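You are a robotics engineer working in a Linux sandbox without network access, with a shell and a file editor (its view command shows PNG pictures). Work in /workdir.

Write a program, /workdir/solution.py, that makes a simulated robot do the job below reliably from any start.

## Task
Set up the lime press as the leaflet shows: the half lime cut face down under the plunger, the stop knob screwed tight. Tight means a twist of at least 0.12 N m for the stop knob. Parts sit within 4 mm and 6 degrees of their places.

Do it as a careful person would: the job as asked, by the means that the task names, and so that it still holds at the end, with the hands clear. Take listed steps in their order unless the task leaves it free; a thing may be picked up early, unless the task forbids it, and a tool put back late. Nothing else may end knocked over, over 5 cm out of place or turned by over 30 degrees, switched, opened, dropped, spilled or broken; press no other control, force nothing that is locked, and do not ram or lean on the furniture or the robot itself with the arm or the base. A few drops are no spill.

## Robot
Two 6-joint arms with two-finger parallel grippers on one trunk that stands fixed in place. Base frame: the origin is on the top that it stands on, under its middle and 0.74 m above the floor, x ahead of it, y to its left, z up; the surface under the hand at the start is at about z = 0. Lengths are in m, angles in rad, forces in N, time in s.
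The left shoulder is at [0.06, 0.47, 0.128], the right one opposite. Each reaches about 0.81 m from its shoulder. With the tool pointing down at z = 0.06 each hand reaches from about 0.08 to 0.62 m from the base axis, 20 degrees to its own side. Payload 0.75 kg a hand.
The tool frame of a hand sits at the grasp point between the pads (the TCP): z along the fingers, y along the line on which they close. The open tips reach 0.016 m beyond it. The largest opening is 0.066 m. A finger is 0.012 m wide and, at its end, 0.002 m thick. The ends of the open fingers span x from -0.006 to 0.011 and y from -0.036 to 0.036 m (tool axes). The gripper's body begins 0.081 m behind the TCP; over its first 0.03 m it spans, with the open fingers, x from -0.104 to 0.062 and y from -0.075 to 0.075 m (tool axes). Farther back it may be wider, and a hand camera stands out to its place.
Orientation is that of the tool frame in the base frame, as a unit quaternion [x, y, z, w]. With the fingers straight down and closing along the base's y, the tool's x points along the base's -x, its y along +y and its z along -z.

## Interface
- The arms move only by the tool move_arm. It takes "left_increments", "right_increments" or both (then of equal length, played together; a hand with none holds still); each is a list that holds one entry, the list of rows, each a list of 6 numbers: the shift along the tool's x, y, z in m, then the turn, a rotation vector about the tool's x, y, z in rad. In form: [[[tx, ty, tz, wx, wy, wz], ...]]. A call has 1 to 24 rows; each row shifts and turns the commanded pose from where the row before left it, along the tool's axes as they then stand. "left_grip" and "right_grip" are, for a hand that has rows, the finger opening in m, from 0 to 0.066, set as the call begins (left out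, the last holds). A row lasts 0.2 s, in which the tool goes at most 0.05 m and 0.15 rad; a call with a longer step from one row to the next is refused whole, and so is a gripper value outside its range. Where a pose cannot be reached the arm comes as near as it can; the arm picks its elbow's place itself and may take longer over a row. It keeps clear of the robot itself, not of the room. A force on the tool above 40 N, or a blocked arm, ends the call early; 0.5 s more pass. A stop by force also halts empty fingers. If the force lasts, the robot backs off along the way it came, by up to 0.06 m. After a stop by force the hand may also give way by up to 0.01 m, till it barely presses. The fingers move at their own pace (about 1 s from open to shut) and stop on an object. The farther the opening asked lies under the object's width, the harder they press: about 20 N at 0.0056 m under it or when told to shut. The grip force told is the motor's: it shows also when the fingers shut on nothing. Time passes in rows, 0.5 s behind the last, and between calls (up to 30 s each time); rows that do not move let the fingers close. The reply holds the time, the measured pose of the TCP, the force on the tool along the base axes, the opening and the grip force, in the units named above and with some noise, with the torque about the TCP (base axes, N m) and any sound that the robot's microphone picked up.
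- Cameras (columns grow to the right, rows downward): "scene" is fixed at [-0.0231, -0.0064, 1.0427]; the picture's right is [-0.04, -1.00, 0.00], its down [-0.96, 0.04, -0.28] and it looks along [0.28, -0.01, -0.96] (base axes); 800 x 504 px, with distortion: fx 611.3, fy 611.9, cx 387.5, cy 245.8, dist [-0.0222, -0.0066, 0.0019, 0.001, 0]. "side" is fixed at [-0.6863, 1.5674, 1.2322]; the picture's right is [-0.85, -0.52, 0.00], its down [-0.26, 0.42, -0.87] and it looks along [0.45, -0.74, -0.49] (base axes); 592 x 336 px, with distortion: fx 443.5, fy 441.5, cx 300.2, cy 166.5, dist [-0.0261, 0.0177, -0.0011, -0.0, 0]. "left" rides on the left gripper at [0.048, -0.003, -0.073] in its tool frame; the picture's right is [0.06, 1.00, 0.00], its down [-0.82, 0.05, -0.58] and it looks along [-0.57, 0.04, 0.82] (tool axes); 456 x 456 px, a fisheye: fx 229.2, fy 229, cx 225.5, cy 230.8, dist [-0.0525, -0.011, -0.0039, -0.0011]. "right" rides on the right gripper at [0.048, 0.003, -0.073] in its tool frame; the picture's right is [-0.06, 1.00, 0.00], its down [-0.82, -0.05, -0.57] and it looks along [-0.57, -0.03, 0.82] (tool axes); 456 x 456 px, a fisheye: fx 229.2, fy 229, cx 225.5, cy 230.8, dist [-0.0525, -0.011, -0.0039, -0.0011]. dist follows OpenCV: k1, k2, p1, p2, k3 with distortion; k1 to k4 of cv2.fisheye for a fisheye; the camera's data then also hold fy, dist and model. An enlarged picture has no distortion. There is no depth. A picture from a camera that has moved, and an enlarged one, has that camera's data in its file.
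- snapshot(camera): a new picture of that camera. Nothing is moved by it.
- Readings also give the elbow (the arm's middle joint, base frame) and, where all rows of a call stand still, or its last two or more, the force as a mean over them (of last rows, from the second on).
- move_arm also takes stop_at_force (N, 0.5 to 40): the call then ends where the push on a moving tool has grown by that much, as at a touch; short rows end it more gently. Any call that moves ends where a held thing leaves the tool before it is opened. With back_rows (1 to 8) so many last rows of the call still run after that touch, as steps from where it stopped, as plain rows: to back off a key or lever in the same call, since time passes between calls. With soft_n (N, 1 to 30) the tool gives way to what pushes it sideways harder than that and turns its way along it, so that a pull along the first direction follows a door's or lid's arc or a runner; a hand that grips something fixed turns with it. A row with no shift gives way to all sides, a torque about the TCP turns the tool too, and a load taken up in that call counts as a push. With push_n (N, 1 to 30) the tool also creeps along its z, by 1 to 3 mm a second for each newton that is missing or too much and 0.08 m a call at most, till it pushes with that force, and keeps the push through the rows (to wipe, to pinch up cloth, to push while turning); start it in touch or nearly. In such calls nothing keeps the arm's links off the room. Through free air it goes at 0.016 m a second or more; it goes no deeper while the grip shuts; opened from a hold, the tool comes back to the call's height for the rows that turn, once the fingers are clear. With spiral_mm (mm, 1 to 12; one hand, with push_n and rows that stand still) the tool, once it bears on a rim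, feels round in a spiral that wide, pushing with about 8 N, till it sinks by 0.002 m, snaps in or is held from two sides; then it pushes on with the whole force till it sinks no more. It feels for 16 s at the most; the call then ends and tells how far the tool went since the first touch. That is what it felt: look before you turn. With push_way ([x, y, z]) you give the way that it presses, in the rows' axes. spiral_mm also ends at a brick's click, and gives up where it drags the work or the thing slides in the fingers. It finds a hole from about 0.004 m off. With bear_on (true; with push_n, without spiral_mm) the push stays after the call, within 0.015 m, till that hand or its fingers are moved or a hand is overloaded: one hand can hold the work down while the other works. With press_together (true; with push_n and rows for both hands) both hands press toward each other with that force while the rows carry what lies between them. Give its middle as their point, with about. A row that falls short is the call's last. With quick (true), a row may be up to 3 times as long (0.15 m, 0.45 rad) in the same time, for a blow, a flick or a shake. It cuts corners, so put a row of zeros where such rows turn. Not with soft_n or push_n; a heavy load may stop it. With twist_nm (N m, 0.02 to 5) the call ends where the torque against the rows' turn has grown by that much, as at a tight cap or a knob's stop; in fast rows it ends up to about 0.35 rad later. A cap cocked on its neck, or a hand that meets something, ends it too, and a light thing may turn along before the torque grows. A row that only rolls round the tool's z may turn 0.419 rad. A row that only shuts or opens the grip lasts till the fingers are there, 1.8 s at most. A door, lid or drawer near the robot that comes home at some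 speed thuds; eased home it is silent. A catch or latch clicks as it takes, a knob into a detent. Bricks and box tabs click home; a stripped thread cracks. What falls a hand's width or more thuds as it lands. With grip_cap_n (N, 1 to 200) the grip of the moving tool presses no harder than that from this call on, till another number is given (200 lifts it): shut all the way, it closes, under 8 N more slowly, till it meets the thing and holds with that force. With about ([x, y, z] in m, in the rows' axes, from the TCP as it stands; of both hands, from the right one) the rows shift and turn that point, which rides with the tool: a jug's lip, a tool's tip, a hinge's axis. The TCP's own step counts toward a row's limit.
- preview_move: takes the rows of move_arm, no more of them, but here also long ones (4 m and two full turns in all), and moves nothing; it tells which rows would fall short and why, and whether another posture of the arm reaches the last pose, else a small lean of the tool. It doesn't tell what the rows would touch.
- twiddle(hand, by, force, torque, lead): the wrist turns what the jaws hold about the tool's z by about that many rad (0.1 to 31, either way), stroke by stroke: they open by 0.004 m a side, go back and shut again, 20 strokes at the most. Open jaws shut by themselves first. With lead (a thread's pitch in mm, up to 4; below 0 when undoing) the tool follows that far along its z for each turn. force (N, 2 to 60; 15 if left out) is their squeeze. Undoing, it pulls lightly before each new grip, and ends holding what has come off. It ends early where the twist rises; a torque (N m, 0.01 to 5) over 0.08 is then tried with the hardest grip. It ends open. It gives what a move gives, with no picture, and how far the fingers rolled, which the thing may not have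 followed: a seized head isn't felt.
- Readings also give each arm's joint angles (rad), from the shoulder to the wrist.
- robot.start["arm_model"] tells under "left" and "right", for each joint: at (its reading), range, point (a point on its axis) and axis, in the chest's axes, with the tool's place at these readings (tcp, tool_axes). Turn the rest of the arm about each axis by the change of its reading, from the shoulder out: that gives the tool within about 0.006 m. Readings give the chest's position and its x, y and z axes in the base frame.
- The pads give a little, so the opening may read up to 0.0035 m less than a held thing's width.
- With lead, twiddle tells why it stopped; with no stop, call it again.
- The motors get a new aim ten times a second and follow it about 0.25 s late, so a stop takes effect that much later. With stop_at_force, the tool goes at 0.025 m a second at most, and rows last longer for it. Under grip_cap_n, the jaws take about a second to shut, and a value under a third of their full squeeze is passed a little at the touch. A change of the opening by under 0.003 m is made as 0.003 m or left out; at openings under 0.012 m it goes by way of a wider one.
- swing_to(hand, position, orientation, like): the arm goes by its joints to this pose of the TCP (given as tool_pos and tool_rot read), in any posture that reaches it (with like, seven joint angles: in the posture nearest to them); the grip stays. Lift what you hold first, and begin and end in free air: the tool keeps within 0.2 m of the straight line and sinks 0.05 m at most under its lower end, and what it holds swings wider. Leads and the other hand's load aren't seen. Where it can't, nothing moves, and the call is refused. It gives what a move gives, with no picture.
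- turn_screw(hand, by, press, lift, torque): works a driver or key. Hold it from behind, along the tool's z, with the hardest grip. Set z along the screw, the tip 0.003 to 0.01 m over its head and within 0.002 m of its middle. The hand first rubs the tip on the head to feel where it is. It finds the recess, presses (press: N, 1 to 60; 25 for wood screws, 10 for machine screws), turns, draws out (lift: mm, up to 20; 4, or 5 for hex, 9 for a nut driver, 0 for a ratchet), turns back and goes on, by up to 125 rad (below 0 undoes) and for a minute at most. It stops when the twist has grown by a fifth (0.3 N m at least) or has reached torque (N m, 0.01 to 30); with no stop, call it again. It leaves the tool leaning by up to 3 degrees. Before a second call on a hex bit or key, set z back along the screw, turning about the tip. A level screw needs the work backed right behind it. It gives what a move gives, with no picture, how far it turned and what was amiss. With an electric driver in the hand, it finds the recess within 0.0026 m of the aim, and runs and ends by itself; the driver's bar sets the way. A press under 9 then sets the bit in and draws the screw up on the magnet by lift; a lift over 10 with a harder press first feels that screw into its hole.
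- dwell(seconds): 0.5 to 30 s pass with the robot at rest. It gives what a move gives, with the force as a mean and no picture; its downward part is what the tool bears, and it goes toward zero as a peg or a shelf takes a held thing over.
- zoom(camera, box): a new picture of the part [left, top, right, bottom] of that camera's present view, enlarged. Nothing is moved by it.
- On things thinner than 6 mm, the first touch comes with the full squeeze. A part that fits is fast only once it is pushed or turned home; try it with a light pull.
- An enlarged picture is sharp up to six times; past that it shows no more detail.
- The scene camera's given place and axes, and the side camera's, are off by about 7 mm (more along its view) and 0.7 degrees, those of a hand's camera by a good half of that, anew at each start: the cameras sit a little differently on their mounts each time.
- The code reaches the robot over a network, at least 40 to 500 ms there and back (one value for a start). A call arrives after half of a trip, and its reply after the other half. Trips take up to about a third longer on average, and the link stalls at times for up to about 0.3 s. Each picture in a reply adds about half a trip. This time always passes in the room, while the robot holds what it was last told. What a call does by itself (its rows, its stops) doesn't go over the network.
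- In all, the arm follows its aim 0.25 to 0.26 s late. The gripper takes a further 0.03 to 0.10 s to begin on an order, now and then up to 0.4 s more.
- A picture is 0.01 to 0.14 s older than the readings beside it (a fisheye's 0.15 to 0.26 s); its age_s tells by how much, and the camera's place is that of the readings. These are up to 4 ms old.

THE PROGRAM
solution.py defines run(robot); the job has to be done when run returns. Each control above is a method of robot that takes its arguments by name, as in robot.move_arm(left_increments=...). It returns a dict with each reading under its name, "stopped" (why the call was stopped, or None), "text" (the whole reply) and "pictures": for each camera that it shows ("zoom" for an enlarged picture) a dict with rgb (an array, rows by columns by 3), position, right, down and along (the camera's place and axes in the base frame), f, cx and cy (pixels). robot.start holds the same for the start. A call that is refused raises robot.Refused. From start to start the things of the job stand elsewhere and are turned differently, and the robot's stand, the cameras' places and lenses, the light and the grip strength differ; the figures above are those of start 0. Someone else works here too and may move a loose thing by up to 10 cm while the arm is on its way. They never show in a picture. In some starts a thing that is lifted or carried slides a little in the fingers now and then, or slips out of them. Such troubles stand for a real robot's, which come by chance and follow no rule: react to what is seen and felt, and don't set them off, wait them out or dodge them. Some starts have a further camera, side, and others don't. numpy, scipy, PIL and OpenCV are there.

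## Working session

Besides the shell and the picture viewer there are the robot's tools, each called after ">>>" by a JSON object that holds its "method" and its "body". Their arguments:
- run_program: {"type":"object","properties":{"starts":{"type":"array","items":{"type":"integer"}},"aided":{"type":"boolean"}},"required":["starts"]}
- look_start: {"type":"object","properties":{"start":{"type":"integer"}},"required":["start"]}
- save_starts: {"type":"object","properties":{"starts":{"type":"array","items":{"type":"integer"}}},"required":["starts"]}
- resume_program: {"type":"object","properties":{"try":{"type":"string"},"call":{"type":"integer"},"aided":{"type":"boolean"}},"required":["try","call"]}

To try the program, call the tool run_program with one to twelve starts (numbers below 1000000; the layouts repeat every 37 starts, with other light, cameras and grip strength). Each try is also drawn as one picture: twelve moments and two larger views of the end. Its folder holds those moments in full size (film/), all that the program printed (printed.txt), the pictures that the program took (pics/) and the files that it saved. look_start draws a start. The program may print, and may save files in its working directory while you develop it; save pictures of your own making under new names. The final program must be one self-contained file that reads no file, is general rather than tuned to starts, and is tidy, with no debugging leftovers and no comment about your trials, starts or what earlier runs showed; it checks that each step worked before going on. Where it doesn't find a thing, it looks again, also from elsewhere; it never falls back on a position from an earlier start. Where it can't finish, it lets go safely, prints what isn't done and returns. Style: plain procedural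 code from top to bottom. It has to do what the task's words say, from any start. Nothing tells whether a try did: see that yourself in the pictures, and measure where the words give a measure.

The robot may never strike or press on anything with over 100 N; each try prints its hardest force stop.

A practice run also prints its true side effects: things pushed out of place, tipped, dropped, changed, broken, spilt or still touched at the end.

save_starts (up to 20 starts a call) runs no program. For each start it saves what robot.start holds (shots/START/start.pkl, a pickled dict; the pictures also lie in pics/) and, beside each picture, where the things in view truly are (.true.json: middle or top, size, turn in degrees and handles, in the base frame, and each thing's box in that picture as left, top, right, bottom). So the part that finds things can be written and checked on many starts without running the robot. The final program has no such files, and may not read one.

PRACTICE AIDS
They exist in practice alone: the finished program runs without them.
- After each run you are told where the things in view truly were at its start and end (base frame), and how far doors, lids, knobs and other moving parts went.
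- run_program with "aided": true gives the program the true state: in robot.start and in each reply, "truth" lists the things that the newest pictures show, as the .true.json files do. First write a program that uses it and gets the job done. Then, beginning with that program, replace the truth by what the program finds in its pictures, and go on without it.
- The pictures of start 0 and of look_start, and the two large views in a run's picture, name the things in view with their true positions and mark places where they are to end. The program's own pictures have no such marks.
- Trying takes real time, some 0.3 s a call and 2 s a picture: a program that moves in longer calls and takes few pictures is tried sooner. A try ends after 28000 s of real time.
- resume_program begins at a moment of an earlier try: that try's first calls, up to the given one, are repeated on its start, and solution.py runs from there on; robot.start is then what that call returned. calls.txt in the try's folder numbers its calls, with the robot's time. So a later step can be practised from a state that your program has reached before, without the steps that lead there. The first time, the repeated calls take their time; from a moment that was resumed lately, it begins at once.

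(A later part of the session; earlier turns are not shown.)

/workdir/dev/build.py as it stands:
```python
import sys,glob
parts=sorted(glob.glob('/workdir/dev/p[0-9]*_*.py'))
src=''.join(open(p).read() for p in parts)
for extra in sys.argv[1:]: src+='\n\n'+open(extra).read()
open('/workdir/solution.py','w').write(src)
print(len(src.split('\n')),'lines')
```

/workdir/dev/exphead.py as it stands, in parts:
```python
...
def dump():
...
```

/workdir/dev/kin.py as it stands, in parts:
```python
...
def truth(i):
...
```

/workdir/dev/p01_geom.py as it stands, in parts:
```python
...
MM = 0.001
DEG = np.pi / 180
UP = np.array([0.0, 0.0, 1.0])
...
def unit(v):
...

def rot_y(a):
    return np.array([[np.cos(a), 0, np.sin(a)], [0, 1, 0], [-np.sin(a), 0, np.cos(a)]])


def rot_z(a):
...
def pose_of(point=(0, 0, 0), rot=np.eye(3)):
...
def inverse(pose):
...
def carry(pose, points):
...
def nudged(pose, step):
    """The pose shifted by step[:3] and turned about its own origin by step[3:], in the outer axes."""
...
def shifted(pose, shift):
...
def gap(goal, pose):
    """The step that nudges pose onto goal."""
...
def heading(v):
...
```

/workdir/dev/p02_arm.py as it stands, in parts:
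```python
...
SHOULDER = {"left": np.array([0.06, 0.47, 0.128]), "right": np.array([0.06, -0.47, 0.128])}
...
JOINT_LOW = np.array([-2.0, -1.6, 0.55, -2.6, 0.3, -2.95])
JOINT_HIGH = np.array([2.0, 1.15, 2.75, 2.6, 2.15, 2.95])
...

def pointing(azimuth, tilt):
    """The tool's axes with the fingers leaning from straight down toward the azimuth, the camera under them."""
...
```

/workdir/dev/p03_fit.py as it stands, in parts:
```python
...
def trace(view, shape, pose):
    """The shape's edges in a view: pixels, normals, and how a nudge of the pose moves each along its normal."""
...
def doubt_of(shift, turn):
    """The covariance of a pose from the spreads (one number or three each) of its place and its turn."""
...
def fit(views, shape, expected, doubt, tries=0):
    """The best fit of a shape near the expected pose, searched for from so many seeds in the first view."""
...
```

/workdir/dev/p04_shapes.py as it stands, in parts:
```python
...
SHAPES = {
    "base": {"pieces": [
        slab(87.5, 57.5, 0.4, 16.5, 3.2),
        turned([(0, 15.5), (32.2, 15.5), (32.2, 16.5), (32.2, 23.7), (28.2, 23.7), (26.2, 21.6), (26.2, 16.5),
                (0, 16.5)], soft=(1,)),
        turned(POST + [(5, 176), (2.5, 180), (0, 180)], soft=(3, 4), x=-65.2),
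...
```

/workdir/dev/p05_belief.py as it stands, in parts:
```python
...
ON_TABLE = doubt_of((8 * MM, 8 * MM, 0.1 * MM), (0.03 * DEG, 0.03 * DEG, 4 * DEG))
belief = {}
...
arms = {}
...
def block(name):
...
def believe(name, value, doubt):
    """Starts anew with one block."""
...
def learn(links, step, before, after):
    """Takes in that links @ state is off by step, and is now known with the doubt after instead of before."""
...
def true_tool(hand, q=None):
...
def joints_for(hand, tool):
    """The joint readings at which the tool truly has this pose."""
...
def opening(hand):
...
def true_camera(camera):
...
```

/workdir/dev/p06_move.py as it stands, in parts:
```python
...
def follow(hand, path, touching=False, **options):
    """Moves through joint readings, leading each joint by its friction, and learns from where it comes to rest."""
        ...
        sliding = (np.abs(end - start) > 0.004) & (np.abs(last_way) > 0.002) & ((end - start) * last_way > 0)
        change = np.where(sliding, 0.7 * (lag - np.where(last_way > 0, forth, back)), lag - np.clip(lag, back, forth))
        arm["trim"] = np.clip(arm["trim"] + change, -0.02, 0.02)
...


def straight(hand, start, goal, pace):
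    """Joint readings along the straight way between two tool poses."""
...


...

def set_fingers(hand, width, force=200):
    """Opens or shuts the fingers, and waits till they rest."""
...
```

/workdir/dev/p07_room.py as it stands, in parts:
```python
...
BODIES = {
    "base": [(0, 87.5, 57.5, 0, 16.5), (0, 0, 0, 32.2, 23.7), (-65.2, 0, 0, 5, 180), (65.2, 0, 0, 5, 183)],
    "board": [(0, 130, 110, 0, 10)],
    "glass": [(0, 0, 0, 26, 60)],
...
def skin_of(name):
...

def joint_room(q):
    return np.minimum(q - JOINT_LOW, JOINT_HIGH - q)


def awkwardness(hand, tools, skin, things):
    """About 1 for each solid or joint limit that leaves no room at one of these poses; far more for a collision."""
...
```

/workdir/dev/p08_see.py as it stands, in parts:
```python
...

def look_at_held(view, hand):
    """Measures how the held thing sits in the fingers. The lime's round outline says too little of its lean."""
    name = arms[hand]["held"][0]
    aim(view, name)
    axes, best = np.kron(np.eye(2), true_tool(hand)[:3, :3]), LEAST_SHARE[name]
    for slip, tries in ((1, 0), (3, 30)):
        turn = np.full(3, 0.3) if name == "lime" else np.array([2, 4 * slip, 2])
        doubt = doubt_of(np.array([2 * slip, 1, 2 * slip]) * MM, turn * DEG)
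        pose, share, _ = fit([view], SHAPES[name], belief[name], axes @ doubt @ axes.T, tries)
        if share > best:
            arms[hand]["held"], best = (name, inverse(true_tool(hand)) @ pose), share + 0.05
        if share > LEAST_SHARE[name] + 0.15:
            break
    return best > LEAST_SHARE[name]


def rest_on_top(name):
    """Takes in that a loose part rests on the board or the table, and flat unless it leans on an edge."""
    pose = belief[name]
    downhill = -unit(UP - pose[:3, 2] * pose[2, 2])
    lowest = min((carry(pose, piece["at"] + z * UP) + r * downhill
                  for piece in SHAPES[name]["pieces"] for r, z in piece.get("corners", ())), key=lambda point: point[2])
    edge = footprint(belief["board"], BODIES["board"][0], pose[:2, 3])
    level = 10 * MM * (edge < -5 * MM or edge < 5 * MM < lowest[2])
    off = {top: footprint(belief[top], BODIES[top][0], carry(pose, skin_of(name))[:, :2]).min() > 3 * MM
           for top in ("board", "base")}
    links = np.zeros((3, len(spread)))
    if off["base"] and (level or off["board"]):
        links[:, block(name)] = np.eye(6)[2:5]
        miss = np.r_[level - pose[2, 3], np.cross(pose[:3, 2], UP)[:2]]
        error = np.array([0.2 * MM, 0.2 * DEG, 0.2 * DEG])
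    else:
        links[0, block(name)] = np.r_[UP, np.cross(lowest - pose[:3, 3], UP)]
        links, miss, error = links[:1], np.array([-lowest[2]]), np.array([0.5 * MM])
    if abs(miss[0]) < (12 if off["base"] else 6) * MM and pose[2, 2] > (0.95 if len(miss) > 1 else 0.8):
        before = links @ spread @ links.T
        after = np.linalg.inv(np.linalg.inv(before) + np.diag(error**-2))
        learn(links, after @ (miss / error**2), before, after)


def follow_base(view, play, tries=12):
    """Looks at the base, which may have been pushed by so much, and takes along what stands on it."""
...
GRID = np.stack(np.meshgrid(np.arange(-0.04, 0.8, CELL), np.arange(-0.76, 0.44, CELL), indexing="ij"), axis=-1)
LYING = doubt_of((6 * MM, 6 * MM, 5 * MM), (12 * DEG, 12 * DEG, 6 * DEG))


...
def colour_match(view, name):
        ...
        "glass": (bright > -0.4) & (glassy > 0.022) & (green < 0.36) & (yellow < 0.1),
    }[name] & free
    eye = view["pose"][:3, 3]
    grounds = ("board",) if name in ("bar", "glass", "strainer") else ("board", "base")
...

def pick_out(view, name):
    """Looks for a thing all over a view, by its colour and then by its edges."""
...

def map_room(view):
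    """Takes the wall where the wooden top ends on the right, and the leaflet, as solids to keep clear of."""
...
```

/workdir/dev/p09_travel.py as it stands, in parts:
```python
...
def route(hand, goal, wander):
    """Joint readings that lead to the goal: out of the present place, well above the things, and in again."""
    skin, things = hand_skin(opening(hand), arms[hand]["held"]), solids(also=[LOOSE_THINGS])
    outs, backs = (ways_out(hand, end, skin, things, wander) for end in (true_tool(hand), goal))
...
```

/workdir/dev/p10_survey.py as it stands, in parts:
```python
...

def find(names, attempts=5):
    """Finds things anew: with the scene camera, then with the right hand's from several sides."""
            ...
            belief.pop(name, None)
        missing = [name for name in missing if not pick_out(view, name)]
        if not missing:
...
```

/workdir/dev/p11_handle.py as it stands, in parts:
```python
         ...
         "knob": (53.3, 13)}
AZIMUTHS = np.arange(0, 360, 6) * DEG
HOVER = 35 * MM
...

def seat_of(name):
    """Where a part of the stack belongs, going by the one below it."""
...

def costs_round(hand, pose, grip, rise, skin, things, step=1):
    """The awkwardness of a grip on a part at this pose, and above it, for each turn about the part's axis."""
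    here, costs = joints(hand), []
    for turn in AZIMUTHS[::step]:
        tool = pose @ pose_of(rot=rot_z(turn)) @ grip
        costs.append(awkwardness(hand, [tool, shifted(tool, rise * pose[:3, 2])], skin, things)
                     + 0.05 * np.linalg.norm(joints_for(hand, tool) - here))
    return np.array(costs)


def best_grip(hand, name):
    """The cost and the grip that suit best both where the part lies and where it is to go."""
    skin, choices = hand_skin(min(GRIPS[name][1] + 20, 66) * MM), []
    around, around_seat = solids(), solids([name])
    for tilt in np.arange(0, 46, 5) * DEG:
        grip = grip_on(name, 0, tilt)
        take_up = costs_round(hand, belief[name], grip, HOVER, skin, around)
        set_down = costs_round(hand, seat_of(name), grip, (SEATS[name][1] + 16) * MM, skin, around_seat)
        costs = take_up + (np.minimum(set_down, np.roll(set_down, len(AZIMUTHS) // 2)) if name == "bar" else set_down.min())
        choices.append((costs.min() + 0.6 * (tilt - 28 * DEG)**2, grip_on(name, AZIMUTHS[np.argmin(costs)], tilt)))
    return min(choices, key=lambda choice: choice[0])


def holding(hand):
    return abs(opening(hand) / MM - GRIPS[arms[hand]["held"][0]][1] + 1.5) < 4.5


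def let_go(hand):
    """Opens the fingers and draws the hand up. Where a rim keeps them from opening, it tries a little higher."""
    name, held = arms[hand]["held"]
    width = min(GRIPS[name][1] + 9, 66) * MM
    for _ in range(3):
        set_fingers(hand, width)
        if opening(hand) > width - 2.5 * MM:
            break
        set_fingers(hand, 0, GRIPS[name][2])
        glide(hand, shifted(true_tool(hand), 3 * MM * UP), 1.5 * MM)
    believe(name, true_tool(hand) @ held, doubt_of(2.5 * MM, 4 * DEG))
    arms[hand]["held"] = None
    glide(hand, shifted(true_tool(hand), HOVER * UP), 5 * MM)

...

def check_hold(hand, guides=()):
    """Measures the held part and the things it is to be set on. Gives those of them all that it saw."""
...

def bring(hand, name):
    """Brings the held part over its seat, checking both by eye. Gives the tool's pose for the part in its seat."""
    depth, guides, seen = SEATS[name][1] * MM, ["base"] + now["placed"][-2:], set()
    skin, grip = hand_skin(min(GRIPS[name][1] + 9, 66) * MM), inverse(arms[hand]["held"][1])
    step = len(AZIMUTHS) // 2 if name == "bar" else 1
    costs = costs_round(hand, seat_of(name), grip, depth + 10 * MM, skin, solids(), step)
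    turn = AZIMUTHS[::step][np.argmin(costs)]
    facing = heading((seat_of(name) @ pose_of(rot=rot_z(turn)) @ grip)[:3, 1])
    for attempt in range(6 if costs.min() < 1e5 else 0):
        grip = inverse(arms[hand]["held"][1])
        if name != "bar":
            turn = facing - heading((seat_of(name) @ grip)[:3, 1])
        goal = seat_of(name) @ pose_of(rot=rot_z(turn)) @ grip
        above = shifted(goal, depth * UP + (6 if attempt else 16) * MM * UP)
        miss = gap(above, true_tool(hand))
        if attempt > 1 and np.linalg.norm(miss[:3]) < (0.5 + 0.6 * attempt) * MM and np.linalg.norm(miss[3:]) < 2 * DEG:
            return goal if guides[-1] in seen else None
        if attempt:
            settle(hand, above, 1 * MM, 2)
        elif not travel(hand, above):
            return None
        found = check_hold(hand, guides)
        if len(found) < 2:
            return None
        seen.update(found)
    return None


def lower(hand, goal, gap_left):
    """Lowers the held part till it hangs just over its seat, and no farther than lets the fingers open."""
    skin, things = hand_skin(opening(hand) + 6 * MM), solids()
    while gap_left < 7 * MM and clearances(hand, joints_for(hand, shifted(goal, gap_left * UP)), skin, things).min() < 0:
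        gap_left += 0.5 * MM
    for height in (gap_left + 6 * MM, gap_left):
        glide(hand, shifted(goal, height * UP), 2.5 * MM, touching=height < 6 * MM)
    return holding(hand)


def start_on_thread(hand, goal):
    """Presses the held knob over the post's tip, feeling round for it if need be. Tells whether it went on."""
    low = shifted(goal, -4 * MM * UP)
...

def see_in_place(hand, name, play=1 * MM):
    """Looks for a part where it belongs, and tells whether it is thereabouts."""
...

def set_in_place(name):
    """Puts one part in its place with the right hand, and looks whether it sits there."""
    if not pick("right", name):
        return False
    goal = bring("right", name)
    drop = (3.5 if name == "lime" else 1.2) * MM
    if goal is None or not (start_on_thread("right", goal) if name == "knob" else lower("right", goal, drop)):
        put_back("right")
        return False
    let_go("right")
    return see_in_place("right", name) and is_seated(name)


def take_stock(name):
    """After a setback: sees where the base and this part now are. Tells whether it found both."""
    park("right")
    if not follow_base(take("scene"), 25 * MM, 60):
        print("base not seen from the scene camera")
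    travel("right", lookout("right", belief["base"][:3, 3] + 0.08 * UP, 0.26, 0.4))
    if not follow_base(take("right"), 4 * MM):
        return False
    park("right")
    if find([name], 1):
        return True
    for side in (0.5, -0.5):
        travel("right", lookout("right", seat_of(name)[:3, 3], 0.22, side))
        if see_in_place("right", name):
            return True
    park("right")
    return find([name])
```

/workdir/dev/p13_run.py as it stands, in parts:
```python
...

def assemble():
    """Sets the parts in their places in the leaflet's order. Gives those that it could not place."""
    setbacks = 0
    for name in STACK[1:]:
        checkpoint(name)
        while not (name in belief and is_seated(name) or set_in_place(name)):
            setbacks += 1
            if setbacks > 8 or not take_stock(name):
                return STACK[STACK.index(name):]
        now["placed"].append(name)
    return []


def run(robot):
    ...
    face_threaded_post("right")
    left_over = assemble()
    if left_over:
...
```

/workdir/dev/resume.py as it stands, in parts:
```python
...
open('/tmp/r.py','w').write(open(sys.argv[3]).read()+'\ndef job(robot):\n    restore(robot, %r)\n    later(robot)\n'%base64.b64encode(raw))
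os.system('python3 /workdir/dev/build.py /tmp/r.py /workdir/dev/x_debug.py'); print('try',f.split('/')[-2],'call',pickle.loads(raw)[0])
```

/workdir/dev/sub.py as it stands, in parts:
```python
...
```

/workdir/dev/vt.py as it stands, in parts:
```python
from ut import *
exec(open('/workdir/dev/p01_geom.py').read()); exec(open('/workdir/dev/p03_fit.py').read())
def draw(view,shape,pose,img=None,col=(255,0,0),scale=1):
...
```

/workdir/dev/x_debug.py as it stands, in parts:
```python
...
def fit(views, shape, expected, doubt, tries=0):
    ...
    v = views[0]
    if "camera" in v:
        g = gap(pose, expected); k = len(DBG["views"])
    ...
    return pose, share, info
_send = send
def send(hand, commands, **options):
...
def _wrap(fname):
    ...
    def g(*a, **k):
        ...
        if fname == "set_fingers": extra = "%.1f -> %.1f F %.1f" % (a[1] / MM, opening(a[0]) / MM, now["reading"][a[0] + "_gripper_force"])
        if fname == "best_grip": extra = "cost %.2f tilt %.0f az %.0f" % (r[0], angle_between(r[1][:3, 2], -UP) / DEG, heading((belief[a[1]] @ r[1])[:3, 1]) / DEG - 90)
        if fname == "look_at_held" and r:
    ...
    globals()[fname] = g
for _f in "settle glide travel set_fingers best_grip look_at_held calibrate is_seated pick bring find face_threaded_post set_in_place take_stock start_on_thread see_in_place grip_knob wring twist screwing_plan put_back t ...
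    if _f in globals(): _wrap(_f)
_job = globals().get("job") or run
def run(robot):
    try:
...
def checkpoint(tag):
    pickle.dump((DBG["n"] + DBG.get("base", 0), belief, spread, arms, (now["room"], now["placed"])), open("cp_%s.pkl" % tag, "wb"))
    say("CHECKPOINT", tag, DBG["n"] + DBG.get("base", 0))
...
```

```bash
cd /workdir/dev && mkdir -p old && cp p[01]*_*.py old/ && python3 - <<'E'
from sub import *
# ---- moving
between('p06_move.py','def straight(','def set_fingers(','''def in_reach(hand, tool):
    return joint_room(joints_for(hand, tool)).min() > -0.05


def straight(hand, start, goal, pace):
    """Joint readings along the straight way between two tool poses, as far as the arm reaches."""
    way, path = gap(goal, start), []
    count = int(max(np.linalg.norm(way[:3]), 0.3 * np.linalg.norm(way[3:])) / pace) + 1
    for pose in (nudged(start, way * (i + 1) / count) for i in range(count)):
        if not in_reach(hand, pose):
            break
        path.append(joints_for(hand, pose))
    return path or [joints_for(hand, start)]


def glide(hand, goal, pace=8 * MM, **options):
    return follow(hand, straight(hand, true_tool(hand), goal, pace), **options)


def is_near(hand, goal, within):
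    """Whether the tool is at a pose. Its height counts less."""
    miss = gap(goal, true_tool(hand))
    return np.linalg.norm(miss[:3] * [1, 1, 0.6]) < within and np.linalg.norm(miss[3:]) < 14 * within


def settle(hand, goal, within, tries=3):
    """Brings the tool to rest at a pose. It always comes from above, so that the joints slide rather than jerk."""
    for _ in range(tries if in_reach(hand, goal) else 0):
        if is_near(hand, goal, within):
            break
        path = straight(hand, true_tool(hand), shifted(goal, 11 * MM * UP), 5 * MM)
        if not follow(hand, path + path[-1:] + straight(hand, true_tool(hand, path[-1]), goal, 3 * MM)):
            return False
    return is_near(hand, goal, 3 * within)


''')
sub('p06_move.py','0.7 * (lag - np.where','0.55 * (lag - np.where')
sub('p07_room.py','''def joint_room(q):
    return np.minimum(q - JOINT_LOW, JOINT_HIGH - q)


''','')
sub('p02_arm.py','def pointing(','''def joint_room(q):
    return np.minimum(q - JOINT_LOW, JOINT_HIGH - q)


def pointing(''')
sub('p01_geom.py','def rot_y(a):','''def rot_x(a):
    return np.array([[1, 0, 0], [0, np.cos(a), -np.sin(a)], [0, np.sin(a), np.cos(a)]])


def rot_y(a):''')
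# ---- seeing
between('p08_see.py','def look_at_held(','def follow_base(','''def look_at_held(view, hand):
    """Measures how the held thing sits in the fingers. The lime's round outline says too little of its lean."""
    name, tool = arms[hand]["held"][0], true_tool(hand)
    aim(view, name)
    axes, best = np.kron(np.eye(2), tool[:3, :3]), LEAST_SHARE[name]
    axes[:3, 3:] = np.cross(belief[name][:3, 3] - carry(tool, 10 * MM * UP), np.eye(3)) @ tool[:3, :3]
    for slip, swing, tries in ((2, 4, 0), (6, 12, 30), (6, 35, 90)):
        turn = np.full(3, 0.3) if name == "lime" else np.array([2, swing, 2])
        doubt = doubt_of(np.array([slip, 1, slip]) * MM, turn * DEG)
        pose, share, _ = fit([view], SHAPES[name], belief[name], axes @ doubt @ axes.T, tries)
        if share > best:
            arms[hand]["held"], best = (name, inverse(tool) @ pose), share + 0.05
        if best > LEAST_SHARE[name] + (0.1 if tries else 0.2):
            break
    return best > LEAST_SHARE[name]


def is_tumbled(name):
    return belief[name][2, 2] < 0.75


def lowest_point(name, pose):
    downhill = -unit(UP - pose[:3, 2] * pose[2, 2])
    return min((carry(pose, piece["at"] + z * UP) + r * downhill
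                for piece in SHAPES[name]["pieces"] for r, z in piece.get("corners", ())), key=lambda point: point[2])


def middle_of(name, pose):
    return carry(pose, max(body[4] for body in BODIES[name]) / 2 * MM * UP)


def resting(name, point, rot):
    """The pose of a part that is turned like this and lies on this point."""
    pose = pose_of(rot=rot)
    return shifted(pose, point - np.r_[middle_of(name, pose)[:2], lowest_point(name, pose)[2]])


def ground_under(point):
    """The point on the table, the board or the base's plate under this one."""
    tops = [BODIES[top][0][4] * MM for top in ("board", "base") if footprint(belief[top], BODIES[top][0], point[:2]) < 0]
    return np.r_[point[:2], max(tops, default=0)]


def rest_on_top(name):
    """Takes in that a loose part rests on the board or the table, and flat unless it leans on an edge or has tumbled."""
    pose, lowest = belief[name], lowest_point(name, belief[name])
    edge = footprint(belief["board"], BODIES["board"][0], pose[:2, 3])
    level = 10 * MM * (edge < -5 * MM or edge < 5 * MM < lowest[2])
    off = {top: footprint(belief[top], BODIES[top][0], carry(pose, skin_of(name))[:, :2]).min() > 3 * MM
           for top in ("board", "base")}
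    links = np.zeros((3, len(spread)))
    if off["base"] and (level or off["board"]) and pose[2, 2] > 0.95:
        links[:, block(name)] = np.eye(6)[2:5]
        miss = np.r_[level - pose[2, 3], np.cross(pose[:3, 2], UP)[:2]]
        error = np.array([0.2 * MM, 0.2 * DEG, 0.2 * DEG])
    else:
        links[0, block(name)] = np.r_[UP, np.cross(lowest - pose[:3, 3], UP)]
        floor = ground_under(lowest)[2] if is_tumbled(name) or level else 0
        links, miss, error = links[:1], np.array([floor - lowest[2]]), np.array([0.5 * MM])
    if abs(miss[0]) < (12 if off["base"] else 6) * MM:
        before = links @ spread @ links.T
        after = np.linalg.inv(np.linalg.inv(before) + np.diag(error**-2))
        learn(links, after @ (miss / error**2), before, after)


''')
between('p08_see.py','def pick_out(','def map_room(','''def make_out(view, name, spot):
    """Looks for a part that lies on a spot in any way: upright, upside down or on its side."""
    believe(name, spot, LYING)
    aim(view, name)
    ways = [(0, 0, LYING), (np.pi, 0, LYING)] + [(np.pi / 2, turn, ON_ITS_SIDE) for turn in np.arange(12) * np.pi / 6]
    choices = []
    for tilt, turn, doubt in ways[:2] if name == "lime" else ways:
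        guess = resting(name, spot[:3, 3], rot_z(heading(spot[:3, 0]) + turn) @ rot_x(tilt))
        pose, share, _ = fit([view], SHAPES[name], guess, doubt, 12 if doubt is ON_ITS_SIDE else 24)
        choices.append(((share - 0.4) * len(trace(view, SHAPES[name], pose)[0]), pose))
    suppose(view["camera"], name, max(choices, key=lambda choice: choice[0])[1], LYING)
    if look(view, name):
        return True
    del belief[name]
    return False


def pick_out(view, name, fallen):
    """Looks for a thing all over a view, by its colour and then by its edges."""
    view["pose"] = true_camera(view["camera"])
    for spot in spots(colour_match(view, name), BODIES[name][0]):
        loose = name not in ("board", "base")
        if loose and "board" in belief:
            spot[2, 3] = np.interp(footprint(belief["board"], BODIES["board"][0], spot[:2, 3]), (-0.01, 0.03), (0.01, 0))
        suppose(view["camera"], name, spot, LYING if loose else ON_TABLE)
        size = np.abs(skin_of(name)).max()
        near = view if name == "board" else close_up(view, spot[:3, 3] + 0.02 * UP, 0.8 * size + 0.03)
        if make_out(near, name, spot) if fallen else look(near, name, 30):
            if loose and "board" in belief and "base" in belief:
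                rest_on_top(name)
            return True
    belief.pop(name, None)
    return False


''')
sub('p08_see.py','''LYING = doubt_of((6 * MM, 6 * MM, 5 * MM), (12 * DEG, 12 * DEG, 6 * DEG))
''','''WORKPLACE = (np.linalg.norm(GRID - SHOULDER["right"][:2], axis=-1) < 0.78) & (GRID[..., 0] < 0.68)
LYING = doubt_of((6 * MM, 6 * MM, 5 * MM), (12 * DEG, 12 * DEG, 6 * DEG))
ON_ITS_SIDE = doubt_of((6 * MM, 6 * MM, 3 * MM), (5 * DEG, 5 * DEG, 12 * DEG))
''')
sub('p08_see.py','    }[name] & free\n','    }[name] & free & WORKPLACE\n')
sub('p09_travel.py','''    """Joint readings that lead to the goal: out of the present place, well above the things, and in again."""
    skin, things = hand_skin(opening(hand), arms[hand]["held"]), solids(also=[LOOSE_THINGS])''','''    """Joint readings that lead to the goal: out of the present place, across, and in again. An empty hand keeps high."""
    held = arms[hand]["held"]
    skin, things = hand_skin(opening(hand), held), solids(also=[TABLE if held else LOOSE_THINGS])''')
sub('p10_survey.py','def find(names, attempts=5):','def find(names, attempts=5, fallen=False):')
sub('p10_survey.py','pick_out(view, name)]','pick_out(view, name, fallen)]')
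E
grep -n "knob" ../runs/029_start5/debug.txt | head -3; grep -n "fit scene strainer\|fit right strainer" ../runs/029_start5/debug.txt | head -5;  python3 - <<'E'
import sys; sys.path.insert(0,'/workdir/dev')
from lib import *
from kin import truth
D=[];B=[]
for i in range(37):
    t=truth(i)
    if i==0: print(type(t), list(t)[:3] if isinstance(t,dict) else t[0])
E
```

```text
12:  10.2 #5 c12 fit scene knob share 0.93 n 63 step [-1.   4.5 -0.8] [-2.8 -2.  -0. ] | vs truth [-1.5 -0.8 -0.8] tilt 3.4/0.0
13:  10.2 #6 c13 fit scene strainer share 0.49 n 372 step [-1.9 -3.4 -7.9] [  8.8 -12.1   0. ] | vs truth [-5.8 -3.8 -7.4] tilt 14.9/4.0
14:  10.2 #7 c14 fit scene strainer share 0.22 n 344 step [-15.3  -2.6  -5.4] [-4.  29.   0.1] | vs truth [ 557.1 -194.9   -7.5] tilt 29.3/4.0
15:  10.2 #8 c15 fit scene strainer share 0.17 n 380 step [ -2.3 -14.2   1.9] [ 11.1 -16.8   0. ] | vs truth [567.1 153.1   0.3] tilt 20.2/4.0
18:  28.3 #10 c19 fit right strainer share 0.46 n 87 step [ 2.3 -1.2  3.7] [-13.8   4.6  -0. ] | vs truth [525.  693.9   2.5] tilt 14.5/4.0
19:  28.3 #11 c20 fit right strainer share 0.41 n 204 step [  3.6  -8.1 -16.7] [-5.9 27.   0. ] | vs truth [503.6 181.7 -18.7] tilt 27.6/4.0
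<class 'dict'> ['base', 'glass', 'collar']
```

```bash
cd /workdir/dev && python3 - <<'E'
from lib import *
from kin import truth
P={}
for i in range(37):
    t=truth(i)
    for n,v in t.items():
        c=np.array(v['centre'] if isinstance(v,dict) else v[0]); P.setdefault(n,[]).append((*c[:2],np.linalg.norm(c[:2]-SHOULDER['right'][:2])))
for n,v in P.items(): print(n,(np.min(v,0)*1000).round(),(np.max(v,0)*1000).round())
E
grep -n "strainer" ../runs/029_start5/debug.txt | sed -n 5,14p | cut -c1-190
```

```text
base [147. -71. 428.] [334. 100. 609.]
glass [ 112. -469.  187.] [496.  20. 595.]
collar [ 124. -478.  141.] [467. -13. 539.]
strainer [ 119. -525.  149.] [458.   0. 584.]
lime [ 138. -429.  144.] [507.  30. 607.]
bar [ 132. -400.  155.] [506. -98. 506.]
knob [ 202. -386.  275.] [ 374. -166.  402.]
board [ 225. -356.  258.] [ 361. -168.  403.]
leaflet [488.  26. 730.] [607. 168. 837.]
19:  28.3 #11 c20 fit right strainer share 0.41 n 204 step [  3.6  -8.1 -16.7] [-5.9 27.   0. ] | vs truth [503.6 181.7 -18.7] tilt 27.6/4.0
20:  28.3 #12 c21 fit right strainer share 0.20 n 218 step [  0. -18. -23.] [ 8.8 16.4 -0. ] | vs truth [520.5  47.6 -24.5] tilt 18.6/4.0
22:  36.5 #13 c24 fit right strainer share 0.43 n 55 step [ -0.5  -2.3 -35.5] [ 2.3  3.9 -0.1] | vs truth [552.1  74.4 -36.5] tilt 4.6/4.0
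23:  36.5 #14 c25 fit right strainer share 0.25 n 329 step [11.  -4.  59.2] [ 11.3 -18.   -0.4] | vs truth [274.2 435.3  57.6] tilt 21.3/4.0
24:  36.5 #15 c26 fit right strainer share 0.31 n 261 step [  0.7   1.8 -26.1] [-1.3 13.  -0.1] | vs truth [268.8 593.  -27.3] tilt 13.0/4.0
26:  47.9 #16 c30 fit right strainer share 0.61 n 194 step [ -1.2   8.9 -18.3] [-5.5 35.3  0.1] | vs truth [508.   30.7 -21. ] tilt 35.8/4.0
126: 204.7 CHECKPOINT strainer 92
127: 204.7 c92 is_seated strainer False miss [ 448.5 -336.2  -85.5] tilt 33.5 
129: 207.2 c93 best_grip right strainer  cost 1000001.24 tilt 5 az -82 
130: 207.2 c93 pick right strainer False  
```

```bash
cd /workdir/dev && python3 - <<'E'
from sub import *
sub('p08_see.py','< 0.78) & (GRID[..., 0] < 0.68)','< 0.72) & (GRID[..., 0] < 0.63)')
sub('p08_see.py','''        if make_out(near, name, spot) if fallen else look(near, name, 30):
            if loose and "board" in belief and "base" in belief:
                rest_on_top(name)
            return True
''','''        if not (make_out(near, name, spot) if fallen else look(near, name, 30)):
            continue
        if loose and "board" in belief and "base" in belief:
            rest_on_top(name)
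        if not loose or -12 * MM < lowest_point(name, belief[name])[2] < 30 * MM:
            return True
''')
f='p11_handle.py'
between(f,'AZIMUTHS = ','def seat_of(','''# To turn a tumbled part over: the height at which it is gripped and how far from the TCP in mm, and the lean in
# degrees from which it rights itself.
TURNING = {"glass": (40, 4, 20), "collar": (11, 13, 68), "strainer": (9, 13, 70), "lime": (2, 7, 55),
           "bar": (51, 8, 16), "knob": (20, 10, 12)}
AZIMUTHS = np.arange(0, 360, 6) * DEG
HOVER = 35 * MM
THREAD_START = 178.3 * MM


def grip_on(name, azimuth, tilt):
    """The tool's pose in a part's frame, with the part's axis through the pads; through their ends if it is upright."""
    rot = pointing(azimuth, tilt)
    height, pad = GRIPS[name][0], (7 * np.sin(tilt), 0, 15)
    if is_tumbled(name):
        height, pad = TURNING[name][0], (0, 0, TURNING[name][1])
    return pose_of((height * UP - rot @ pad) * MM, rot)


def lifted(tool, rise):
    """The tool's pose raised in the plane between the fingers."""
    return shifted(tool, rise * unit(UP - tool[2, 1] * tool[:3, 1]))


''')
between(f,'def costs_round(','def check_hold(','''def costs_round(hand, pose, grip, rise, skin, things, step=1):
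    """The awkwardness of a grip on a part at this pose, and above it, for each turn about the part's axis."""
    here, costs = joints(hand), []
    for turn in AZIMUTHS[::step]:
        tool = pose @ pose_of(rot=rot_z(turn)) @ grip
        costs.append(awkwardness(hand, [tool, lifted(tool, rise)], skin, things)
                     + 0.05 * np.linalg.norm(joints_for(hand, tool) - here))
    return np.array(costs)


def free_spots(name):
    """A few level places on the board or beside it where a part has room."""
    points, size = GRID[::5, ::5].reshape(-1, 2), np.abs(skin_of(name)[:, :2]).max() + 12 * MM
    others = [(belief[other], body) for other in BODIES if other in belief and other not in (name, "board")
              for body in BODIES[other]]
    room = np.min([footprint(pose, body, points) for pose, body in others + ROBOT + now["room"]], axis=0) - size
    edge = footprint(belief["board"], BODIES["board"][0], points)
    merit = np.minimum(room, 0.07) - 0.4 * np.linalg.norm(points - belief["board"][:2, 3], axis=1)
    merit[(room < 0) | (np.abs(edge) < size) | (edge > 0.15) | (points[:, 0] < 0.12)] = -np.inf
    found = []
    while len(found) < 5 and merit.max() > -np.inf:
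        found.append(points[np.argmax(merit)])
        merit[np.linalg.norm(points - found[-1], axis=1) < 0.07] = -np.inf
    return [ground_under(point) for point in found]


def best_rest(hand, name, grip, places):
    """The cost and the tool's pose for leaving a part so that it stands upright, or else so that it lies ready for
    another turn. The part may have to fall the last bit, where the hand's body would touch the table first."""
    skin, things, steady = hand_skin(min(GRIPS[name][1] + 9, 66) * MM), solids([name]), TURNING[name][2]
    choices = [(1e6, None)]
    for lean, cost in ((0, 0), (steady / 2, 1), (steady, 2), (180 if name == "lime" else 90, 15)):
        for sign in (1, -1) if lean % 180 else (1,):
            tool = resting(name, np.zeros(3), rot_of(sign * lean * DEG * grip[:3, 1])) @ grip
            fall = max(0, 10 * MM - carry(tool, HAND_SKIN)[:, 2].min())
            for place in places if fall < 30 * MM else ():
                for turn in AZIMUTHS[::3]:
                    goal = pose_of(place + fall * UP, rot_z(turn)) @ tool
                    choices.append((awkwardness(hand, [goal, shifted(goal, HOVER * UP)], skin, things)
                                    + cost + fall / (2.5 * MM), goal))
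    return min(choices, key=lambda choice: choice[0])


def best_grip(hand, name):
    """The cost and the grip that suit best both where the part lies and where it is to go."""
    skin, choices = hand_skin(min(GRIPS[name][1] + 20, 66) * MM), [(1e6, None)]
    around, around_seat, places = solids(), solids([name]), free_spots(name)
    for tilt in (np.arange(-165, 166, 5) if is_tumbled(name) else np.arange(0, 46, 5)) * DEG:
        grip = grip_on(name, 0, tilt)
        costs = costs_round(hand, belief[name], grip, HOVER, skin, around)
        if not is_tumbled(name):
            there = costs_round(hand, seat_of(name), grip, (SEATS[name][1] + 16) * MM, skin, around_seat)
            costs += np.minimum(there, np.roll(there, len(there) // 2)) if name == "bar" else there.min()
            costs += 0.6 * (tilt - 28 * DEG)**2
        elif costs.min() < 8:
            costs += best_rest(hand, name, grip, places)[0]
        else:
            continue
        choices.append((costs.min(), grip_on(name, AZIMUTHS[np.argmin(costs)], tilt)))
    return min(choices, key=lambda choice: choice[0])


def holding(hand):
    return abs(opening(hand) / MM - GRIPS[arms[hand]["held"][0]][1] + 1.5) < 4.5


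def let_go(hand):
    """Opens the fingers and draws the hand up. Where a rim keeps them from opening, it tries a little higher."""
    name, held = arms[hand]["held"]
    width, lost = min(GRIPS[name][1] + 9, 66) * MM, not holding(hand)
    for _ in range(3):
        set_fingers(hand, width)
        if opening(hand) > width - 2.5 * MM:
            break
        set_fingers(hand, 0, GRIPS[name][2])
        glide(hand, shifted(true_tool(hand), 3 * MM * UP), 1.5 * MM)
    believe(name, true_tool(hand) @ held, doubt_of(2.5 * MM, 4 * DEG))
    if lost:
        del belief[name]
    arms[hand]["held"] = None
    glide(hand, lifted(true_tool(hand), HOVER), 5 * MM)


def lower(hand, goal, gap_left):
    """Lowers the held part till it hangs just over its seat, and no farther than lets the fingers open."""
    skin, things = hand_skin(opening(hand) + 6 * MM), solids()
    while gap_left < 7 * MM and clearances(hand, joints_for(hand, shifted(goal, gap_left * UP)), skin, things).min() < 0:
        gap_left += 0.5 * MM
    goal = shifted(goal, gap_left * UP)
    glide(hand, goal, 2.5 * MM, touching=True)
    short = true_tool(hand)[2, 3] - goal[2, 3]
    if short > 1.5 * MM:
        glide(hand, shifted(goal, -min(short, 5 * MM) * UP), 2.5 * MM, touching=True)
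    return holding(hand)


def put_down(hand):
    """Empties the hand: what it still holds is left on a free spot, as nearly upright as can be."""
    for _ in range(3):
        name, held = arms[hand]["held"]
        goal = best_rest(hand, name, inverse(held), free_spots(name))[1] if holding(hand) else None
        if goal is not None and travel(hand, shifted(goal, HOVER * UP)):
            check_hold(hand)
            if np.linalg.norm(gap(held, arms[hand]["held"][1]) * [1, 1, 1, 0.03, 0.03, 0.03]) < 4 * MM:
                lower(hand, goal, 0.5 * MM)
                break
    let_go(hand)


def pick(hand, name):
    """Takes up a part in a way that lets it be set in its place, or be turned upright if it has tumbled."""
    _, width, force = GRIPS[name]
    set_fingers(hand, (width + 20) * MM)
    for rise, play, lean in ((0.09, 5 * MM, 5 * DEG), (HOVER, 2 * MM, 0.5 * DEG)):
        cost, grip = best_grip(hand, name)
        if cost > (60 if rise == HOVER else 1e5):
            return False
        above = [lifted(belief[name] @ grip, r) for r in np.linspace(rise, HOVER, 4)]
        if not travel(hand, next((tool for tool in above if joint_room(joints_for(hand, tool)).min() >= 0), above[-1])):
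            return False
        loosen("board", doubt_of((1 * MM, 1 * MM, 0), (0, 0, 0.3 * DEG)))
        loosen(name, doubt_of((play, play, 0.2 * play), lean))
        view = take(hand)
        look(view, "board")
        if not look(view, name, 20):
            return False
        if width < 50:
            look(close_up(view, middle_of(name, belief[name]), 0.04), name)
        rest_on_top(name)
    goal = belief[name] @ grip
    settle(hand, lifted(goal, HOVER), 2 * MM, 2)
    if not (glide(hand, lifted(goal, 11 * MM), 5 * MM) and glide(hand, goal, 3 * MM) and settle(hand, goal, 1.4 * MM)):
        return False
    above = lifted(true_tool(hand), HOVER)
    held = inverse(true_tool(hand)) @ belief[name]
    set_fingers(hand, 0, force)
    held[1, 3] -= carry(held, GRIPS[name][0] * MM * UP)[1]
    arms[hand]["held"] = name, held
    if not holding(hand):
        let_go(hand)
        return False
    if glide(hand, above, 5 * MM) and check_hold(hand):
        return True
    put_down(hand)
    return False


''')
between(f,'def bring(','def see_in_place(','''def bring(hand, name):
    """Brings the held part over its seat, checking both by eye. Gives the tool's pose for the part in its seat."""
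    depth, guides, looks = SEATS[name][1] * MM, ["base"] + now["placed"][-2:], 0
    skin, step = hand_skin(min(GRIPS[name][1] + 9, 66) * MM), len(AZIMUTHS) // 2 if name == "bar" else 1
    for _ in range(8):
        grip = inverse(arms[hand]["held"][1])
        turn = heading(true_tool(hand)[:3, 1]) - heading((seat_of(name) @ grip)[:3, 1])
        goal = seat_of(name) @ pose_of(rot=rot_z(np.pi * round(turn / np.pi) if name == "bar" else turn)) @ grip
        above = shifted(goal, (depth + 7 * MM) * UP)
        if looks > 1 and is_near(hand, above, (0.3 + 0.7 * looks) * MM):
            return goal
        if is_near(hand, above, 14 * MM) and in_reach(hand, above):
            settle(hand, above, 1.2 * MM, 2)
        else:
            costs = costs_round(hand, seat_of(name), grip, depth + 12 * MM, skin, solids(), step)
            goal = seat_of(name) @ pose_of(rot=rot_z(AZIMUTHS[::step][np.argmin(costs)])) @ grip
            if costs.min() > 200 or not travel(hand, shifted(goal, (depth + 16 * MM) * UP)):
                return None
        seen = check_hold(hand, guides)
        if not seen:
            return None
        looks += len(seen) > 1
    return None


def start_on_thread(hand, goal):
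    """Presses the held knob over the post's tip, feeling round for it if need be. Tells whether it went on."""
    low = shifted(goal, -4 * MM * UP)
    glide(hand, shifted(goal, 7 * MM * UP), 2.5 * MM)
    glide(hand, low, 1.5 * MM, touching=True)
    for radius in (0, 1.5 * MM, 2.5 * MM, 3.5 * MM):
        if radius:
            ring = [shifted(low, radius * rot_z(a)[:, 0]) for a in np.arange(20) * np.pi / 10] + [low]
            follow(hand, [joints_for(hand, pose) for pose in ring], touching=True)
        if true_tool(hand)[2, 3] < goal[2, 3] + 2.4 * MM:
            break
    return bool(check_hold(hand, ["base", "bar"])) and abs(belief["knob"][2, 3] - seat_of("knob")[2, 3]) < 2.6 * MM


''')
between(f,'def set_in_place(',None,'''def set_in_place(name):
    """Puts one part in its place with the right hand, and looks whether it sits there. A part that has tumbled is
    only turned and put down again."""
    tumbled = is_tumbled(name)
    if not pick("right", name):
        return False
    goal = None if tumbled else bring("right", name)
    fall = (3.5 if name == "lime" else 1.2) * MM
    if goal is None or not (start_on_thread("right", goal) if name == "knob" else lower("right", goal, fall)):
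        put_down("right")
        return False
    let_go("right")
    return see_in_place("right", name) and is_seated(name)


def study(name, spot):
    """Looks closely, from one side and if need be from the other, how a part lies on a spot."""
    for side in (0.9, -0.9):
        travel("right", lookout("right", spot[:3, 3] + 0.02 * UP, 0.2, side))
        view = take("right")
        follow_base(view, 1 * MM)
        near = close_up(view, spot[:3, 3] + 0.02 * UP, 0.8 * np.abs(skin_of(name)).max() + 0.025)
        if make_out(near, name, spot) and lowest_point(name, belief[name])[2] > spot[2, 3] - 8 * MM:
            return True
    belief.pop(name, None)
    return False


def relocate(name):
    """Looks for a part on the table, then on the press, then on the table again from nearer by."""
    for attempts in (1, 0, 5):
        if not attempts:
            if study(name, seat_of(name)):
                return
            continue
        park("right")
        if find([name], attempts, fallen=True):
            pose = belief[name]
            if study(name, pose_of(ground_under(middle_of(name, pose)), rot_z(heading(pose[:3, 0])))):
                rest_on_top(name)
                return


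def take_stock():
    """After a setback: sees where the base now is, whether the last part placed still sits, and where the next is."""
    park("right")
    view = take("scene")
    follow_base(view, 25 * MM, 60)
    loosen("board", doubt_of((10 * MM, 10 * MM, 0), (0, 0, 3 * DEG)))
    look(view, "board", 20)
    for side in (0.4, -0.4):
        travel("right", lookout("right", belief["base"][:3, 3] + 0.1 * UP, 0.24, side))
        if all(see_in_place("right", name, 4 * MM) and is_seated(name) for name in now["placed"][-1:]):
            break
    else:
        belief.pop(now["placed"].pop())
        return
    follow_base(take("right"), 4 * MM)
    for name in STACK[len(now["placed"]) + 1:][:1]:
        relocate(name)
''')
between('p13_run.py','def assemble(','def run(','''def assemble():
    """Sets the parts in their places in the leaflet's order, from the first that is missing. Tells whether all sit."""
    for name in STACK[len(now["placed"]) + 1:]:
        checkpoint(name)
        if not (name in belief and (is_seated(name) or set_in_place(name))):
            return False
        now["placed"].append(name)
    checkpoint("screw")
    return True


''')
between('p13_run.py','    left_over = assemble()',None,'''    for _ in range(SETBACKS):
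        if assemble() and tighten():
            return
        take_stock()
    park("right")
    print("Not done: the stop knob is not tight")
    for name in STACK[len(now["placed"]) + 1:]:
        print("Not done: the", name, "is not in its place")
''')
sub('p13_run.py','def assemble(','''SETBACKS = 16


def assemble(''')
sub('x_debug.py','put_back tighten anchor let_go','put_down tighten anchor let_go study relocate make_out best_rest_ lower')
sub('x_debug.py','''        if fname == "best_grip": extra''','''        if fname in ("study", "make_out") and r:
            n = words[0]; extra = "tilt %.0f / %s" % (angle_between(belief[n][:3, 2], UP) / DEG, DBG["truth"].get(n, {}).get("tilt"))
        if fname == "lower": extra = "miss %s at %s" % (gap(a[1], true_tool(a[0]))[:3] / MM, true_tool(a[0])[:3, 3] / MM)
        if fname == "best_grip" and r[1] is not None: extra''')
sub('x_debug.py','''    if "camera" in v:''','''    if "camera" in v and not DBG["depth"]:''')
sub('x_debug.py','''_send = send''','''_make_out = make_out
def make_out(view, name, spot):
    global look
    _look = look
    def look(*a):
        DBG["depth"] = 0
        return _look(*a)
    DBG["depth"] = 1
    try:
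        return _make_out(view, name, spot)
    finally:
        look = _look; DBG["depth"] = 0
_send = send''')
sub('x_debug.py','''    pickle.dump((DBG["n"]''','''    k = DBG.setdefault("tags", {}); k[tag] = k.get(tag, 0) + 1; tag += str(k[tag]) if k[tag] > 1 else ""
    pickle.dump((DBG["n"]''')
E
python3 build.py x_debug.py && python3 -c "import ast;ast.parse(open('/workdir/solution.py').read())" && grep -n "source" p*.py
```

```text
1800 lines
```

>>> {"method": "run_program", "body": {"starts": [1,2,5,30,11,9], "aided": true}}

```text
start 1: the program ran to its end; ended at 939 s after 468 calls; force stops 0; side effects: none; picture: runs/031_start1/film.png
truly, at the start (base frame, m): lime press base middle [0.3, 0.058, 0.092], turned 89.0 degrees; juice glass middle [0.242, -0.425, 0.03], turned -120.0 degrees; drip collar middle [0.388, -0.363, 0.017], turned -159.0 degrees; pip strainer middle [0.217, -0.274, 0.019], turned -7.0 degrees; half lime middle [0.299, -0.155, 0.023], turned -85.0 degrees; plunger bar middle [0.42, -0.141, 0.042], turned 67.0 degrees; stop knob middle [0.334, -0.261, 0.024], turned 85.0 degrees; press board middle [0.326, -0.215, 0.005], turned -95.0 degrees; lime press leaflet middle [0.602, 0.094, 0.133], turned -92.0 degrees
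truly, at the end (base frame, m): lime press base middle [0.3, 0.058, 0.092], turned 88.0 degrees; juice glass middle [0.299, 0.058, 0.048], turned -18.0 degrees; drip collar middle [0.299, 0.057, 0.082], turned -62.0 degrees; pip strainer middle [0.299, 0.058, 0.095], turned 130.0 degrees; half lime middle [0.299, 0.057, 0.112], turned -32.0 degrees; plunger bar middle [0.299, 0.058, 0.157], turned 89.0 degrees; stop knob middle [0.301, 0.123, 0.186], turned 34.0 degrees; press board middle [0.326, -0.215, 0.005], turned -95.0 degrees

start 2: the program ran to its end; ended at 1319 s after 533 calls; force stops 0; side effects: none; picture: runs/031_start2/film.png
truly, at the start (base frame, m): lime press base middle [0.334, 0.015, 0.092], turned 38.0 degrees; juice glass middle [0.211, -0.333, 0.03], turned 121.0 degrees; drip collar middle [0.249, -0.478, 0.011], turned -99.0 degrees; pip strainer middle [0.458, -0.263, 0.019], turned -169.0 degrees; half lime middle [0.265, -0.206, 0.023], turned -161.0 degrees; plunger bar middle [0.481, -0.397, 0.032], turned 88.0 degrees; stop knob middle [0.305, -0.329, 0.024], turned 142.0 degrees; press board middle [0.354, -0.283, 0.005], turned -92.0 degrees
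truly, at the end (base frame, m): lime press base middle [0.334, 0.02, 0.092], turned 41.0 degrees; juice glass middle [0.335, 0.02, 0.048], turned 62.0 degrees; drip collar middle [0.334, 0.019, 0.082], turned 41.0 degrees; pip strainer middle [0.333, 0.019, 0.095], turned -170.0 degrees; half lime middle [0.334, 0.02, 0.112], turned -169.0 degrees; plunger bar middle [0.334, 0.02, 0.157], turned 41.0 degrees; stop knob middle [0.383, 0.062, 0.186], turned -122.0 degrees; press board middle [0.352, -0.283, 0.005], turned -93.0 degrees

start 5: the program ran to its end; ended at 967 s after 435 calls; force stops 0; side effects: none; picture: runs/031_start5/film.png
truly, at the start (base frame, m): lime press base middle [0.259, -0.041, 0.092], turned 107.0 degrees; juice glass middle [0.285, -0.409, 0.04], turned 170.0 degrees; drip collar middle [0.385, -0.404, 0.021], turned -85.0 degrees; pip strainer middle [0.194, -0.385, 0.01], turned 16.0 degrees; half lime middle [0.26, -0.204, 0.023], turned 89.0 degrees; plunger bar middle [0.462, -0.305, 0.04], turned 11.0 degrees; stop knob middle [0.34, -0.34, 0.024], turned 89.0 degrees; press board middle [0.329, -0.295, 0.005], turned -91.0 degrees
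truly, at the end (base frame, m): lime press base middle [0.259, -0.04, 0.092], turned 107.0 degrees; juice glass middle [0.26, -0.04, 0.048], turned -85.0 degrees; drip collar middle [0.261, -0.041, 0.082], turned -32.0 degrees; pip strainer middle [0.262, -0.04, 0.095], turned 128.0 degrees; half lime middle [0.263, -0.041, 0.112], turned 126.0 degrees; plunger bar middle [0.258, -0.039, 0.157], turned 107.0 degrees; stop knob middle [0.24, 0.022, 0.186], turned 92.0 degrees; press board middle [0.329, -0.295, 0.005], turned -91.0 degrees

start 30: the program ran to its end; ended at 1037 s after 503 calls; force stops 0; side effects: none; picture: runs/031_start30/film.png
truly, at the start (base frame, m): lime press base middle [0.215, 0.1, 0.092], turned 105.0 degrees; juice glass middle [0.281, -0.338, 0.03], turned -57.0 degrees; drip collar middle [0.224, -0.054, 0.021], turned 26.0 degrees; pip strainer middle [0.137, -0.184, 0.016], turned 1.0 degrees; half lime middle [0.178, -0.387, 0.013], turned 177.0 degrees; plunger bar middle [0.404, -0.128, 0.038], turned 180.0 degrees; stop knob middle [0.252, -0.173, 0.024], turned 61.0 degrees; press board middle [0.257, -0.178, 0.005], turned -90.0 degrees; lime press leaflet middle [0.506, 0.152, 0.133], turned -87.0 degrees
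truly, at the end (base frame, m): lime press base middle [0.215, 0.1, 0.092], turned 105.0 degrees; juice glass middle [0.214, 0.099, 0.048], turned 29.0 degrees; drip collar middle [0.213, 0.099, 0.082], turned 18.0 degrees; pip strainer middle [0.212, 0.098, 0.095], turned 83.0 degrees; half lime middle [0.211, 0.099, 0.112], turned 14.0 degrees; plunger bar middle [0.215, 0.1, 0.157], turned -75.0 degrees; stop knob middle [0.198, 0.163, 0.186], turned 21.0 degrees

start 11: the program ran to its end; ended at 1113 s after 538 calls; force stops 0; side effects: none; picture: runs/031_start11/film.png
truly, at the start (base frame, m): lime press base middle [0.202, 0.063, 0.092], turned -98.0 degrees; juice glass middle [0.234, -0.168, 0.04], turned 101.0 degrees; drip collar middle [0.247, -0.426, 0.011], turned -112.0 degrees; pip strainer middle [0.151, -0.308, 0.01], turned -97.0 degrees; half lime middle [0.316, -0.321, 0.023], turned -18.0 degrees; plunger bar middle [0.464, -0.291, 0.032], turned 72.0 degrees; stop knob middle [0.3, -0.255, 0.024], turned -154.0 degrees; press board middle [0.285, -0.25, 0.005], turned -90.0 degrees; lime press leaflet middle [0.528, 0.098, 0.133], turned -93.0 degrees
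truly, at the end (base frame, m): lime press base middle [0.201, 0.063, 0.092], turned -98.0 degrees; juice glass middle [0.201, 0.062, 0.048], turned -57.0 degrees; drip collar middle [0.2, 0.062, 0.082], turned -44.0 degrees; pip strainer middle [0.201, 0.062, 0.095], turned -176.0 degrees; half lime middle [0.2, 0.061, 0.112], turned -15.0 degrees; plunger bar middle [0.201, 0.063, 0.157], turned 82.0 degrees; stop knob middle [0.192, -0.002, 0.186], turned -168.0 degrees; press board middle [0.285, -0.25, 0.005], turned -90.0 degrees

start 9: the program ran to its end; ended at 1020 s after 522 calls; force stops 0; side effects: none; picture: runs/031_start9/film.png
truly, at the start (base frame, m): lime press base middle [0.237, 0.062, 0.092], turned 171.0 degrees; juice glass middle [0.368, -0.064, 0.03], turned 97.0 degrees; drip collar middle [0.219, -0.247, 0.021], turned 90.0 degrees; pip strainer middle [0.36, -0.361, 0.019], turned 17.0 degrees; half lime middle [0.167, -0.169, 0.02], turned 143.0 degrees; plunger bar middle [0.294, -0.165, 0.042], turned 96.0 degrees; stop knob middle [0.296, -0.292, 0.024], turned 90.0 degrees; lime press leaflet middle [0.543, 0.091, 0.133], turned -87.0 degrees; press board middle [0.284, -0.247, 0.005], turned -90.0 degrees
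truly, at the end (base frame, m): lime press base middle [0.237, 0.062, 0.092], turned 171.0 degrees; juice glass middle [0.237, 0.061, 0.048], turned 178.0 degrees; drip collar middle [0.237, 0.06, 0.082], turned -160.0 degrees; pip strainer middle [0.236, 0.06, 0.095], turned -77.0 degrees; half lime middle [0.236, 0.061, 0.112], turned -141.0 degrees; plunger bar middle [0.238, 0.062, 0.157], turned 171.0 degrees; stop knob middle [0.173, 0.073, 0.186], turned -148.0 degrees; press board middle [0.284, -0.247, 0.005], turned -90.0 degrees
```

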